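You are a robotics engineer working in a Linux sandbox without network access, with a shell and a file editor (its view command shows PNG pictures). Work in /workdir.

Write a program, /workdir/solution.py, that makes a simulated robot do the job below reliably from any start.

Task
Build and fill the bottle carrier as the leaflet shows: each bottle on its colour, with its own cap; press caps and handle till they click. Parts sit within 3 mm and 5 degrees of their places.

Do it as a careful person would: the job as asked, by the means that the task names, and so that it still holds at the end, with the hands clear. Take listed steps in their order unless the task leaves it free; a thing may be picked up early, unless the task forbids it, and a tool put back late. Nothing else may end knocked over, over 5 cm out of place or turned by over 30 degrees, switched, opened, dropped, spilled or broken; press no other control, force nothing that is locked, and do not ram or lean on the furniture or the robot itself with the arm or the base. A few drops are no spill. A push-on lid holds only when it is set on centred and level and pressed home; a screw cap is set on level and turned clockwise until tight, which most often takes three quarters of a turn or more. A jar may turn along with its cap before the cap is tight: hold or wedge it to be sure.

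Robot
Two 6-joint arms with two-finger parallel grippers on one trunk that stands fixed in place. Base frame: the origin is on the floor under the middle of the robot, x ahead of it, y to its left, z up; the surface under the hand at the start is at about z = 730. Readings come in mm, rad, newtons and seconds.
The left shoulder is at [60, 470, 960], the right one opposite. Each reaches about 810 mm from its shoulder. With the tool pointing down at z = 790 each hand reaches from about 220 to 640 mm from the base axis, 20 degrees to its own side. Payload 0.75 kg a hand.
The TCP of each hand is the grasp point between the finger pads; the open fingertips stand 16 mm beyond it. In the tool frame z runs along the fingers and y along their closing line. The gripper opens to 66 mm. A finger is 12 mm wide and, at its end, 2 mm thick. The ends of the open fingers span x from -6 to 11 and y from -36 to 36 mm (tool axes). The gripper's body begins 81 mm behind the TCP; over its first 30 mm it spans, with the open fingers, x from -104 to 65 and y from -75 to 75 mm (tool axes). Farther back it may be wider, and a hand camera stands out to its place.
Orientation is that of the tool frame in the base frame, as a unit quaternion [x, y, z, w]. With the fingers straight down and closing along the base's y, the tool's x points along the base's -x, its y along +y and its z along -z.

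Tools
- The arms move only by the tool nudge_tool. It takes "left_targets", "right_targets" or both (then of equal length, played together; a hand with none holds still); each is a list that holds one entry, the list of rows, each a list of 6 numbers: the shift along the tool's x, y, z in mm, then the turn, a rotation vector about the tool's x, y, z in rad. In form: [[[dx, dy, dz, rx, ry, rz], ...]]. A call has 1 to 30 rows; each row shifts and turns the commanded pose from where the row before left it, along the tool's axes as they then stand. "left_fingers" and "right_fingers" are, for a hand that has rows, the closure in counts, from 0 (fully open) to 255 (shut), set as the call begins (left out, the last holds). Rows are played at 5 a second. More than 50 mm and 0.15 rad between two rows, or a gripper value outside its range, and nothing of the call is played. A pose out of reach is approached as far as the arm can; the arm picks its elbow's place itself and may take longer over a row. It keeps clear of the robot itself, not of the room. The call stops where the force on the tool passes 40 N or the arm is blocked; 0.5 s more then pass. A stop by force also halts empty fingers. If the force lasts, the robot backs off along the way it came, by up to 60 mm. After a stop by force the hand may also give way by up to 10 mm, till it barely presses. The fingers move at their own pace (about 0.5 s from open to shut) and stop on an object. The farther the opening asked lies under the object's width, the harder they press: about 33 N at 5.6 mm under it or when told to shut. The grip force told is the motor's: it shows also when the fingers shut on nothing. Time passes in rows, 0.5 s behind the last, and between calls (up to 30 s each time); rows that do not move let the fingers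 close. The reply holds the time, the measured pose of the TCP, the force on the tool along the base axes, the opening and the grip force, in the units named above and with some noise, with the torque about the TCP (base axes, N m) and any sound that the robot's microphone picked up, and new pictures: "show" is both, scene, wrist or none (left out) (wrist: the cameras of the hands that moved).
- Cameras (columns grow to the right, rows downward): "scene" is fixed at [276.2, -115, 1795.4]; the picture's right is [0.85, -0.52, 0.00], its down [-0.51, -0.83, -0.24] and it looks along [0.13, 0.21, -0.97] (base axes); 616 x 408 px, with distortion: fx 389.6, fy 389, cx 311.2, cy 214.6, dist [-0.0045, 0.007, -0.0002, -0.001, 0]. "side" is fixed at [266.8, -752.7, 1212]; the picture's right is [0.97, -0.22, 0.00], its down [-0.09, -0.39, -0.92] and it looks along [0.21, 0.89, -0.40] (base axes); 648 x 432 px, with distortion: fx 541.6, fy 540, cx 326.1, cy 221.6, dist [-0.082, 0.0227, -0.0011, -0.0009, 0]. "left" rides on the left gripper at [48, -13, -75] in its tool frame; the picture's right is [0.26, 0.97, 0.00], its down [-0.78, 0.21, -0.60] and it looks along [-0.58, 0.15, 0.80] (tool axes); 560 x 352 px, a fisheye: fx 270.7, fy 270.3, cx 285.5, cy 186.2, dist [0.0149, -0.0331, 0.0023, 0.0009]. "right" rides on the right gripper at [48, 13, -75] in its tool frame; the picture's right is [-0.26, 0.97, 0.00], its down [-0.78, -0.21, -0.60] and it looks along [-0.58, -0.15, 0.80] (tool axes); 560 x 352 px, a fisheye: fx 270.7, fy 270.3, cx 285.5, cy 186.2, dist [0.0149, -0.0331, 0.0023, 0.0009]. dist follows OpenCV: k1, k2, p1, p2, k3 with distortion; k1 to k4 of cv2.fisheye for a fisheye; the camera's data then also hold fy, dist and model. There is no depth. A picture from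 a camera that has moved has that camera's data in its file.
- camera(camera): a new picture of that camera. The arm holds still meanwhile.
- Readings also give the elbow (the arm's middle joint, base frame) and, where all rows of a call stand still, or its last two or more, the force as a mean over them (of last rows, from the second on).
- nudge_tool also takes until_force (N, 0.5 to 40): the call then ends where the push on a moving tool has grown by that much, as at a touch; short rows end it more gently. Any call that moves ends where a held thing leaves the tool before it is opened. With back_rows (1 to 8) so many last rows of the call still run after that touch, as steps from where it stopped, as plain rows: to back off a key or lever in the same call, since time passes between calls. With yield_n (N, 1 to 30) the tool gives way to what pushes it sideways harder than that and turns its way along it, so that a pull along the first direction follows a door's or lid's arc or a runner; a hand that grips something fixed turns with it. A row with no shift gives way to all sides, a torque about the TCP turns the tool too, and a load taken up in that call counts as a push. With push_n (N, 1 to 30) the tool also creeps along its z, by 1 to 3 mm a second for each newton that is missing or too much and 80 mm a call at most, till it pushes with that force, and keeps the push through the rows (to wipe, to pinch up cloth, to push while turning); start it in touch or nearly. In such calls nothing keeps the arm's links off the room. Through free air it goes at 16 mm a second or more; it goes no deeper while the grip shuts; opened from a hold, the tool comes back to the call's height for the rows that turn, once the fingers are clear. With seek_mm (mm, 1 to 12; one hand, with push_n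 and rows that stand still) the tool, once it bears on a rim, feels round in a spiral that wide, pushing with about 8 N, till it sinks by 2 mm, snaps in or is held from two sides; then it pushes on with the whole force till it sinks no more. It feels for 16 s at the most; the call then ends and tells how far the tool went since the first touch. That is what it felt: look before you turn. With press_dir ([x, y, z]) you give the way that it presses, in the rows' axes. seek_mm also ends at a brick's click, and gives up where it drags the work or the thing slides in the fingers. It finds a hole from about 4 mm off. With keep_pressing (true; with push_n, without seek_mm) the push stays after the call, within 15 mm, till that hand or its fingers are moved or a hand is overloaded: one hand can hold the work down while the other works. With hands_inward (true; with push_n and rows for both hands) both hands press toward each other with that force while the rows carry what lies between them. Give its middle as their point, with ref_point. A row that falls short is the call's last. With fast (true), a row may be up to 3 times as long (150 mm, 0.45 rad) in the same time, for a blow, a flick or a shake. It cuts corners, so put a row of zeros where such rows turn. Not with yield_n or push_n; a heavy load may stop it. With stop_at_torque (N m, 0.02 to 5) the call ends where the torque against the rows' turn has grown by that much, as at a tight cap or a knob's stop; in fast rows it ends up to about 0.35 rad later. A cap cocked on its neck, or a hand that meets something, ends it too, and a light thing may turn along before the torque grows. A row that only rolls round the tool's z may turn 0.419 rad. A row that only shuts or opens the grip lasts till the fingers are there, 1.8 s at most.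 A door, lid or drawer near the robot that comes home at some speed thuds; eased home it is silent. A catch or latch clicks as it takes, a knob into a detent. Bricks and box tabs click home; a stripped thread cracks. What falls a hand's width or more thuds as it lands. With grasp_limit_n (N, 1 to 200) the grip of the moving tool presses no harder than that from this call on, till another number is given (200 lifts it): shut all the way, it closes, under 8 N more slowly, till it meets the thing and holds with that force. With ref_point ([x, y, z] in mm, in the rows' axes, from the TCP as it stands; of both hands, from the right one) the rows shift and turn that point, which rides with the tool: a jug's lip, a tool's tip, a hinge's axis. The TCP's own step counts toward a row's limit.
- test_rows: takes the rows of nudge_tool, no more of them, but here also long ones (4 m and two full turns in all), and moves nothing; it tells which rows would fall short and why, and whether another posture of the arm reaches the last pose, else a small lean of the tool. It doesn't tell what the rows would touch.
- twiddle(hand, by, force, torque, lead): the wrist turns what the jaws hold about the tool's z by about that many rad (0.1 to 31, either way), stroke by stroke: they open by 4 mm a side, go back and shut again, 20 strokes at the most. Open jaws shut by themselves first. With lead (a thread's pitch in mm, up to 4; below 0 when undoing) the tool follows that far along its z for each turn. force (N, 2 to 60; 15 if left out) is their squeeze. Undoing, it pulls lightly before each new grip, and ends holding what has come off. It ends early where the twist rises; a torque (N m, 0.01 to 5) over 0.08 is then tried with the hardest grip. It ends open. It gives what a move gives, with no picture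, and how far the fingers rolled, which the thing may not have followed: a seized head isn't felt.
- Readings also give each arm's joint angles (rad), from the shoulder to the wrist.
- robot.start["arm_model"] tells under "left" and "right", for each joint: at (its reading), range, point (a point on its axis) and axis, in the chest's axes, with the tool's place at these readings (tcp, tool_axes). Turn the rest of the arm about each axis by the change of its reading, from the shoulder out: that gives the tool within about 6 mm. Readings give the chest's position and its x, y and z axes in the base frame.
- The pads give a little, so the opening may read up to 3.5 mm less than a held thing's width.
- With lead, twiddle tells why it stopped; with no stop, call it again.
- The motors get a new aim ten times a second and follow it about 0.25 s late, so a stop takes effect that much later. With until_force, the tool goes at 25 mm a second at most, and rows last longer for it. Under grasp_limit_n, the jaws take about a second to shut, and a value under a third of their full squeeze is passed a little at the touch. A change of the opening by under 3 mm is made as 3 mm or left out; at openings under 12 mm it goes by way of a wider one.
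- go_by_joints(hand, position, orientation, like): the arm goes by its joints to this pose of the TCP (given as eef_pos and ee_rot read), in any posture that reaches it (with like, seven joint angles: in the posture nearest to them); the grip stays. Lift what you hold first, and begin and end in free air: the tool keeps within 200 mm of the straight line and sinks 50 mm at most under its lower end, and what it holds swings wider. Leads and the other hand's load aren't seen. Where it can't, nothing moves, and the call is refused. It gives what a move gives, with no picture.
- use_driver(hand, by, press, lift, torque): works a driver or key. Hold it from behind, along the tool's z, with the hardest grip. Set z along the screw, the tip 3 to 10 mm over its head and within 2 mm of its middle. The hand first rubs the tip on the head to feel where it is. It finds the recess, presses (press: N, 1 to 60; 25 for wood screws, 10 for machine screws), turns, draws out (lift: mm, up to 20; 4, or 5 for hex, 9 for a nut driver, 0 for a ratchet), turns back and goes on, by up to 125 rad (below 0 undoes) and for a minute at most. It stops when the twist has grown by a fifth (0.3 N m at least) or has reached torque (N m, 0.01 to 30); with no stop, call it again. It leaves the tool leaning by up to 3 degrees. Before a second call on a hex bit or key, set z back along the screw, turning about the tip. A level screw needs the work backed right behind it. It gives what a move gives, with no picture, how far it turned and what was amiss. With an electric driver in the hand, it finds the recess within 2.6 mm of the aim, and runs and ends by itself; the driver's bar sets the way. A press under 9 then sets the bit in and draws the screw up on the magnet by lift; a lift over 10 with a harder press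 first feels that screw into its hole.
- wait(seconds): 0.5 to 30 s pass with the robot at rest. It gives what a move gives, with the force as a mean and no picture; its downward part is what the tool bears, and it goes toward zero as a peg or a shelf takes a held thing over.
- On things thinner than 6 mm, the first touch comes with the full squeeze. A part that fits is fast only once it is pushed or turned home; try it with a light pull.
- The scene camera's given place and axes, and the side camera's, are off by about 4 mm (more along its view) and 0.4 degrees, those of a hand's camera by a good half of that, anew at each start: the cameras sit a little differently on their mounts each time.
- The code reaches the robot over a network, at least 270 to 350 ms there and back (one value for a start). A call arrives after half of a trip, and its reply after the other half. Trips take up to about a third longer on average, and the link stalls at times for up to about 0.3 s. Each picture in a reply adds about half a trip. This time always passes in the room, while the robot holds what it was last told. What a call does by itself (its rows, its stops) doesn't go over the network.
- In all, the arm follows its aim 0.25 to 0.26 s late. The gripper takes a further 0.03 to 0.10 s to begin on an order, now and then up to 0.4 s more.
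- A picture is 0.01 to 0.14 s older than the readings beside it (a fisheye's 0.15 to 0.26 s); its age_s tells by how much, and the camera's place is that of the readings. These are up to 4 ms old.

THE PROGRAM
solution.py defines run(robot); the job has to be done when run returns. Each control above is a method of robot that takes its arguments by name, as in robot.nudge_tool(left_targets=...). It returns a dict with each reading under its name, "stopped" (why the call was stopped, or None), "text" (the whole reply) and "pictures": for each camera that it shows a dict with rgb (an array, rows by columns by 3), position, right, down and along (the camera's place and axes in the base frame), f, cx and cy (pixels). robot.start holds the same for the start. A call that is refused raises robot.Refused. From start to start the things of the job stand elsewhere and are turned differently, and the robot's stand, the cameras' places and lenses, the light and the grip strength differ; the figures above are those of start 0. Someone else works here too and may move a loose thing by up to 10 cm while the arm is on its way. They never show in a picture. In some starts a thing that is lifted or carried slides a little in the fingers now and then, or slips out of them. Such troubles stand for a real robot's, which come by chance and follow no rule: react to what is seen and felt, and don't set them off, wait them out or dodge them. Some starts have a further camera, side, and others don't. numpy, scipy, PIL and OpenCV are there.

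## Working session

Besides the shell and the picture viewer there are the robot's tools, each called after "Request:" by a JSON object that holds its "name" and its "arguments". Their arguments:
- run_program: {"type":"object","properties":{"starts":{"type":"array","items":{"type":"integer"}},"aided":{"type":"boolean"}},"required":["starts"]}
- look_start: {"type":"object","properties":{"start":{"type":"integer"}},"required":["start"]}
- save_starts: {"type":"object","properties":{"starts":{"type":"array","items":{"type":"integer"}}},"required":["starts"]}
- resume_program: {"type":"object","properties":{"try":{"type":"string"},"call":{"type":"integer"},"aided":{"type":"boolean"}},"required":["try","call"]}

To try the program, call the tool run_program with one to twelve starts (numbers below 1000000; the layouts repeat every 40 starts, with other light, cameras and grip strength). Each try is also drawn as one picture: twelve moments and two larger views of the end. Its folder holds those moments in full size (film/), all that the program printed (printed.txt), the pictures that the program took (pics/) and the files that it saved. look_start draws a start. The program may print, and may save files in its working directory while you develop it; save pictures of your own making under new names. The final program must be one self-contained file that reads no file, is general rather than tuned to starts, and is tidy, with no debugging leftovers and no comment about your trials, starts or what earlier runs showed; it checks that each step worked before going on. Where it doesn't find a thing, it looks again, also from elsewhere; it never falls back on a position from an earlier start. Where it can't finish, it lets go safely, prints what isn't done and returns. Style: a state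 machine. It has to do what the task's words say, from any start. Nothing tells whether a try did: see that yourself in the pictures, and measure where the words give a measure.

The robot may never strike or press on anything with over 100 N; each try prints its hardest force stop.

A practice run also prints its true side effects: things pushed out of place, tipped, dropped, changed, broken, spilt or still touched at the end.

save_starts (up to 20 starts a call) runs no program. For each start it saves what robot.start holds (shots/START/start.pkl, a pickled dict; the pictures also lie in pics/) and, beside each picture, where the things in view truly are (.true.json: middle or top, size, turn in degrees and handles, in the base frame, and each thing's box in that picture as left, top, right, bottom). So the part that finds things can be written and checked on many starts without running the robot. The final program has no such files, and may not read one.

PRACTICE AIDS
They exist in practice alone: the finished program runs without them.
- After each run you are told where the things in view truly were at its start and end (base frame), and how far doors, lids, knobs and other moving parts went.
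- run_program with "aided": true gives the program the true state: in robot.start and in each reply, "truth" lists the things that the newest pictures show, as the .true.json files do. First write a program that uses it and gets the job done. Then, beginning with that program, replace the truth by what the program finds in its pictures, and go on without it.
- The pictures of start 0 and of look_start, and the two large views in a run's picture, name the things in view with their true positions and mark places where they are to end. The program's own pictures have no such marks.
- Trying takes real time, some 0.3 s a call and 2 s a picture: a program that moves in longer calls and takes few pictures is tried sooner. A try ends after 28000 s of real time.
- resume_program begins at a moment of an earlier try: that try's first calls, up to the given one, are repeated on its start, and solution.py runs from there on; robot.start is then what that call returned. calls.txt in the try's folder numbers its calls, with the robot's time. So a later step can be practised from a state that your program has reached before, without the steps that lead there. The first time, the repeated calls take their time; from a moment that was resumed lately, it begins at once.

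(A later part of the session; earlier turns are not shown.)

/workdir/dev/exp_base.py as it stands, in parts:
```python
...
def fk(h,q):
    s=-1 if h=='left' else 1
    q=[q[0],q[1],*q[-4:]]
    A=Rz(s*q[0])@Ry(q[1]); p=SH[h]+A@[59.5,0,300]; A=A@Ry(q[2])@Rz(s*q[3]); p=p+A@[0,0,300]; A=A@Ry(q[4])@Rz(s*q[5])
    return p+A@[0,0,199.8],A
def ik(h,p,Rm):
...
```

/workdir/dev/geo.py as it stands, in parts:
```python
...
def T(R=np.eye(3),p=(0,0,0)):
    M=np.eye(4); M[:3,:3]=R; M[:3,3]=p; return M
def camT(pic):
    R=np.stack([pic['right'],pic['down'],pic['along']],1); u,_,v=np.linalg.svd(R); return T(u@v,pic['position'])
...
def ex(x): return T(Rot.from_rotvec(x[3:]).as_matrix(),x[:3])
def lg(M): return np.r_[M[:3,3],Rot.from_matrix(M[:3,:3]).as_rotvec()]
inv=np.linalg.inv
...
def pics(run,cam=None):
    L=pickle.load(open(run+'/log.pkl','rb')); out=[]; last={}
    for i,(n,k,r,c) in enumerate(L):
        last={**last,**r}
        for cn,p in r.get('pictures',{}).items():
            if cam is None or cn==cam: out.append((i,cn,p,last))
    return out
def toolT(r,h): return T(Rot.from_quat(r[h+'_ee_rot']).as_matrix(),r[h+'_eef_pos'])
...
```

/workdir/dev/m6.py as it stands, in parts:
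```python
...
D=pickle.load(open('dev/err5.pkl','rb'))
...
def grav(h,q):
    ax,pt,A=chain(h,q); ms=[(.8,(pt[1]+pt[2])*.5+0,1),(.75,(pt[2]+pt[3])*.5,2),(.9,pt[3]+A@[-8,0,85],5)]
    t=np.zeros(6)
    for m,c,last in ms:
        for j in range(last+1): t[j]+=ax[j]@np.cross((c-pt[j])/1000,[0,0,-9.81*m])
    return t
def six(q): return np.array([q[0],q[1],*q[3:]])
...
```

View /workdir/view/a.png

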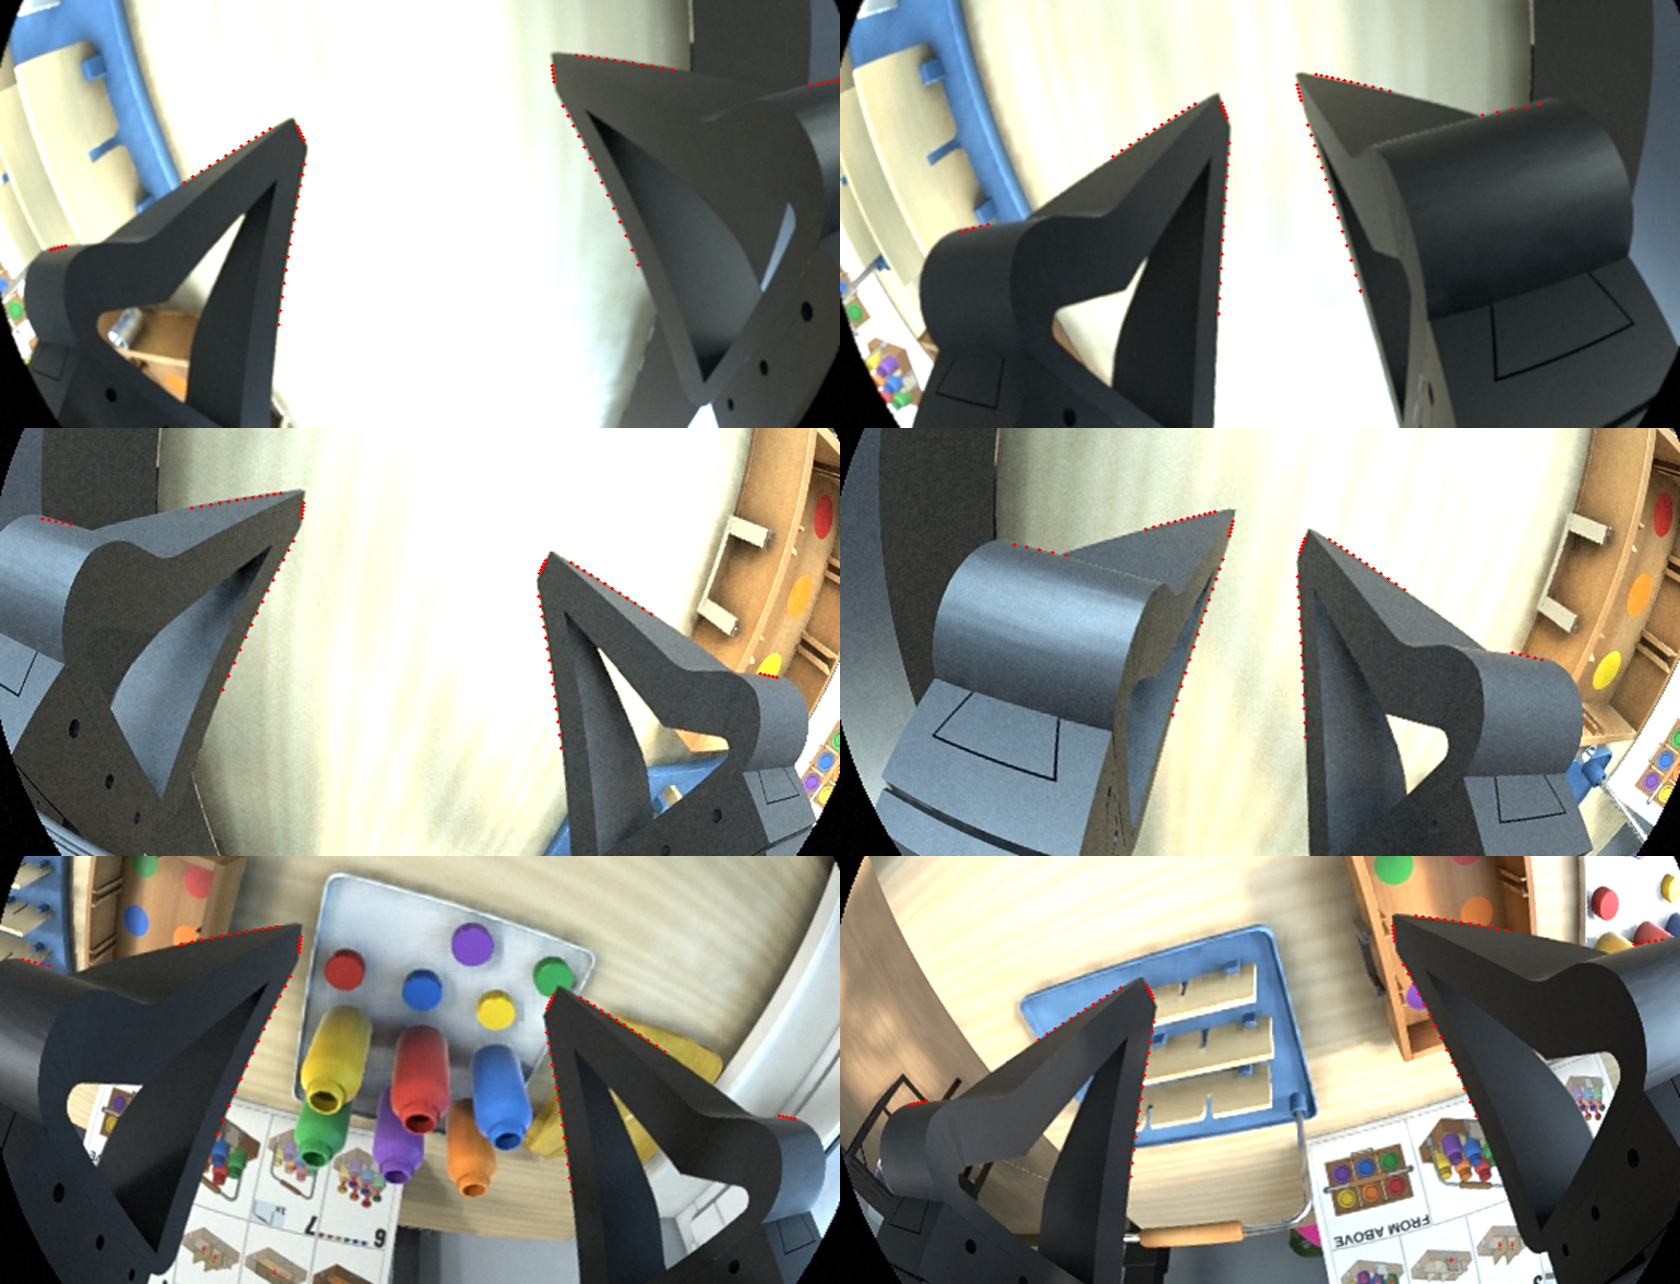

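```bash
cd /workdir; python - <<'EOF'
import sys; sys.path.insert(0,'dev')
from geo import *
from exp_base import fk
for run in('004_start0','005_start0','005_start3','005_start4','007_start0'):
  for h in('left','right'):
    A=pics('runs/'+run,h)
    for f in (lambda r:toolT(r,h),lambda r:T(*fk(h,r[h+'_joint angles'])[::-1])):
        d=np.array([lg(inv(f(r))@camT(p)) for i,c,p,r in A]); d[:,3:]=np.degrees(d[:,3:]); print(run,h,len(d),d.mean(0),d.std(0))
print({k:v for k,v in A[2][2].items() if k!='rgb'})
A=pics('runs/005_start0','left')
for i,c,p,r in A[:12]: print(i,(inv(toolT(r,'left'))@camT(p))[:3,3],r['left_eef_pos'],r['left_ee_rot'],r['left_grip_width'])
EOF
```

```text
004_start0 left 18 [ 46.88 -12.79 -75.26 -31.11 -23.89  72.36] [0.21 0.59 0.23 0.05 0.09 0.06]
004_start0 left 18 [ 46.68 -12.91 -75.33 -31.16 -23.95  72.3 ] [0.31 0.63 0.27 0.05 0.06 0.05]
004_start0 right 6 [ 47.5   12.61 -74.43 -25.71 -33.25 100.76] [0.34 0.32 0.12 0.14 0.05 0.04]
004_start0 right 6 [ 47.53  12.67 -74.62 -25.71 -33.29 100.81] [0.34 0.35 0.22 0.06 0.04 0.05]
005_start0 left 30 [ 47.28 -12.48 -75.29 -31.12 -23.96  72.34] [0.44 0.7  0.2  0.06 0.09 0.05]
005_start0 left 30 [ 47.2  -12.48 -75.27 -31.15 -23.99  72.28] [0.46 0.77 0.37 0.08 0.08 0.06]
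005_start0 right 27 [ 47.52  12.51 -74.46 -25.7  -33.32 100.72] [0.34 0.4  0.19 0.12 0.08 0.05]
005_start0 right 27 [ 47.56  12.55 -74.44 -25.72 -33.38 100.78] [0.39 0.5  0.4  0.12 0.08 0.06]
005_start3 left 30 [ 47.26 -12.71 -75.19 -31.14 -24.03  72.43] [0.59 0.66 0.26 0.07 0.07 0.05]
005_start3 left 30 [ 47.28 -12.71 -75.19 -31.16 -24.04  72.36] [0.68 0.63 0.31 0.07 0.08 0.06]
005_start3 right 27 [ 47.59  12.49 -74.49 -25.65 -33.36 100.82] [0.53 0.38 0.18 0.09 0.07 0.05]
005_start3 right 27 [ 47.51  12.5  -74.43 -25.7  -33.4  100.84] [0.53 0.43 0.32 0.08 0.07 0.05]
005_start4 left 30 [ 48.02 -12.5  -75.28 -31.18 -24.02  72.49] [0.43 0.4  0.23 0.07 0.07 0.06]
005_start4 left 30 [ 47.86 -12.57 -75.25 -31.22 -24.04  72.45] [0.46 0.45 0.37 0.07 0.08 0.06]
005_start4 right 27 [ 47.78  12.69 -74.6  -25.66 -33.42 100.84] [0.37 0.28 0.2  0.09 0.08 0.06]
005_start4 right 27 [ 47.65  12.72 -74.56 -25.7  -33.43 100.89] [0.44 0.28 0.39 0.09 0.07 0.06]
007_start0 left 8 [ 47.1  -12.17 -75.5  -31.09 -23.98  72.36] [0.22 0.54 0.14 0.02 0.08 0.03]
007_start0 left 8 [ 47.05 -12.29 -75.58 -31.11 -24.05  72.26] [0.2  0.38 0.29 0.06 0.08 0.02]
007_start0 right 8 [ 47.51  12.2  -74.48 -25.76 -33.28 100.81] [0.1  0.31 0.09 0.12 0.04 0.01]
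007_start0 right 8 [ 47.34  12.19 -74.49 -25.78 -33.36 100.74] [0.14 0.37 0.31 0.07 0.06 0.05]
{'position': array([ 266.3, -164.1,  909.4]), 'right': array([-0.97,  0.25, -0.04]), 'down': array([0.21, 0.87, 0.45]), 'along': array([ 0.14,  0.42, -0.89]), 'f': 270.7, 'cx': 285.5, 'cy': 186.2, 'fy': 270.3, 'dist': array([ 0.01, -0.03,  0.  ,  0.  ]), 'model': 'fisheye', 'age_s': 0.17}
0 [ 46.88 -13.57 -75.76] [414.0, 316.9, 993.7] [0.003, 1.0, 0.004, -0.007] 66.0
6 [ 47.1  -12.01 -75.47] [465.6, 176.2, 774.7] [0.713, 0.701, -0.001, -0.001] 40.0
7 [ 47.08 -11.86 -75.38] [465.2, 176.5, 773.8] [0.702, 0.712, -0.001, -0.002] 7.8
8 [ 46.54 -12.71 -75.69] [233.8, 18.0, 779.1] [0.457, 0.889, 0.007, -0.003] 7.8
12 [ 46.77 -12.5  -75.16] [256.4, 19.8, 917.7] [0.476, 0.877, 0.062, -0.011] 65.7
14 [ 47.48 -11.51 -75.34] [283.3, 38.4, 855.7] [0.783, 0.61, 0.116, 0.038] 65.7
16 [ 47.83 -11.85 -75.11] [352.8, 45.0, 849.1] [0.974, 0.213, -0.054, 0.051] 65.7
19 [ 48.12 -13.28 -75.02] [278.1, -27.6, 855.9] [-0.488, 0.847, -0.128, 0.168] 65.7
21 [ 46.9  -12.89 -74.87] [188.7, -5.1, 853.9] [0.23, 0.942, 0.108, 0.221] 65.7
23 [ 47.39 -13.62 -75.26] [281.3, 16.9, 893.6] [-0.24, 0.953, -0.184, -0.034] 65.7
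26 [ 47.78 -11.58 -75.22] [279.3, 13.9, 905.7] [0.933, 0.239, 0.264, -0.055] 65.7
28 [ 48.19 -11.63 -75.23] [320.6, 21.5, 847.8] [0.937, 0.339, 0.083, -0.003] 65.7
```

```bash
cd /workdir; cat > dev/m9.py <<'EOF'
import sys; sys.path.insert(0,'dev')
from geo import *
from exp_base import fk,ik
from m6 import chain,grav,six,D
xf,cams=pickle.load(open('dev/fing.pkl','rb'))
def run(s,h,mode,use):
    rec=[r for r in D[s,h] if r['good']>.72]
    NOM=ex(np.mean([lg(inv(r['tool'])@r['cam']) for r in rec],0))
    Q=[six(ik(h,r['tool'][:3,3],r['tool'][:3,:3])[0]) for r in rec]; G=[grav(h,q) for q in Q]
    def res(x):
        out=[]
        for r,g,q in zip(rec,G,Q):
            dq=x[:6]*.01+use*x[6:12]*.01*g
            p2,R2=fk(h,q+dq); m=(inv(r['tool'])@r['cam'] if mode=='given' else NOM); C=T(R2,p2)@m@ex(x[12:18]*[1,1,1,.01,.01,.01])
            Cw=T(p=[320,0,730])@ex([x[18],x[19],0,0,0,x[20]*.01])@T(p=[-320,0,-730])@r['true']
            tc=inv(NOM); A=C@tc; B=Cw@tc
            out.append(np.r_[B[:3,3]-A[:3,3],np.degrees(Rot.from_matrix(B[:3,:3]@A[:3,:3].T).as_rotvec())*3])
        return np.r_[np.ravel(out),x*.01,x[18:21]*.3,x[15:18]*.6]
    z=least_squares(res,np.zeros(21),loss='soft_l1'); E=z.fun[:6*len(rec)].reshape(-1,6)/[1,1,1,3,3,3]
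    M=NOM@ex(z.x[12:18]*[1,1,1,.01,.01,.01])
    print(s,h,mode,'rms',E.std(0),'off',np.degrees(z.x[:6]*.01),'mount',M[:3,3],'g',np.degrees(z.x[6:12]*.01) if use else '')
N0={'left':T(Rot.from_rotvec(np.radians([-31.1,-24.01,72.37])).as_matrix(),[47.41,-12.01,-75.35]),'right':T(Rot.from_rotvec(np.radians([-25.86,-33.2,100.83])).as_matrix(),[47.62,11.84,-74.47])}
for s,h in D:
    run(s,h,'given',0); run(s,h,'const',0); run(s,h,'const',1)
    j=cams[s,h]; print('   finger mount',(N0[h]@ex(xf[12+6*j:18+6*j]*[1,1,1,.01,.01,.01]))[:3,3])
EOF
python dev/m9.py
```

```text
0 left given rms [0.23 0.32 0.3  0.11 0.15 0.07] off [ 0.84  0.36 -0.29 -3.11  1.38 -2.13] mount [ 48.28 -11.5  -78.15] g 
0 left const rms [0.24 0.32 0.27 0.12 0.16 0.08] off [ 0.78  0.34 -0.28 -3.05  1.43 -2.18] mount [ 48.68 -11.62 -78.1 ] g 
0 left const rms [0.26 0.35 0.27 0.1  0.1  0.09] off [ 0.77 -0.   -0.78 -3.07  1.4  -2.15] mount [ 48.69 -11.59 -77.58] g [-0.    0.02  0.21  0.55 -0.13  2.27]
   finger mount [ 48.63 -12.02 -76.67]
0 right given rms [0.47 0.51 0.91 0.09 0.15 0.11] off [ 0.51 -0.23 -0.15 -1.16 -0.06 -4.02] mount [ 44.52  12.57 -72.8 ] g 
0 right const rms [0.43 0.58 0.89 0.1  0.16 0.13] off [ 0.47 -0.18 -0.13 -1.11 -0.09 -4.03] mount [ 44.61  12.68 -73.29] g 
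0 right const rms [0.47 0.54 0.91 0.09 0.14 0.13] off [ 0.47 -0.36 -0.51 -1.09 -0.05 -4.03] mount [ 44.56  12.7  -72.63] g [-0.    0.01  0.13  0.54  0.32  1.3 ]
   finger mount [ 44.79  12.1  -72.37]
3 left given rms [0.39 0.43 0.63 0.15 0.2  0.15] off [-1.07  0.21 -0.06  0.84  1.93 -0.47] mount [ 47.22 -12.23 -76.33] g 
3 left const rms [0.36 0.41 0.58 0.15 0.2  0.17] off [-1.05  0.21 -0.08  0.88  1.96 -0.4 ] mount [ 47.77 -12.13 -76.27] g 
3 left const rms [0.36 0.46 0.59 0.14 0.17 0.16] off [-1.05 -0.03 -0.46  0.85  1.96 -0.41] mount [ 47.77 -12.09 -75.85] g [0.   0.02 0.14 0.43 0.27 6.13]
   finger mount [ 47.29 -11.74 -74.06]
3 right given rms [0.27 0.27 0.5  0.17 0.12 0.06] off [-1.06 -0.03  0.06  1.28  1.46 -4.83] mount [ 44.95  14.6  -70.1 ] g 
3 right const rms [0.26 0.27 0.44 0.18 0.13 0.08] off [-1.12  0.04  0.05  1.29  1.48 -4.83] mount [ 45.03  14.75 -70.65] g 
3 right const rms [0.25 0.28 0.44 0.15 0.11 0.09] off [-1.11  0.42 -0.28  1.26  1.44 -4.85] mount [ 45.09  14.81 -71.49] g [-0.   -0.02  0.05 -0.63 -0.08 -0.54]
   finger mount [ 45.28  13.28 -70.13]
4 left given rms [0.37 0.31 0.35 0.1  0.09 0.08] off [-0.49 -0.22  0.37  3.26 -2.1  -1.43] mount [ 48.2  -11.03 -73.57] g 
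4 left const rms [0.35 0.31 0.35 0.11 0.08 0.1 ] off [-0.49 -0.24  0.3   3.24 -2.09 -1.44] mount [ 47.9  -11.13 -73.04] g 
4 left const rms [0.32 0.34 0.33 0.11 0.07 0.09] off [-0.51 -0.53 -0.29  3.22 -2.16 -1.42] mount [ 47.93 -11.11 -72.91] g [-0.    0.02  0.22  0.22 -0.14  1.91]
   finger mount [ 47.02 -11.09 -72.9 ]
4 right given rms [0.37 0.35 0.54 0.11 0.11 0.08] off [-0.47 -0.42  0.44  0.43  0.26  2.82] mount [ 47.87  12.1  -75.9 ] g 
4 right const rms [0.36 0.32 0.51 0.11 0.11 0.08] off [-0.42 -0.4   0.5   0.36  0.21  2.79] mount [ 47.85  12.04 -76.36] g 
4 right const rms [0.38 0.3  0.52 0.12 0.1  0.08] off [-0.42 -0.35  0.29  0.37  0.25  2.79] mount [ 47.83  12.08 -76.21] g [-0.   -0.    0.04  0.08  0.27  1.66]
   finger mount [ 47.75  11.93 -74.81]
```

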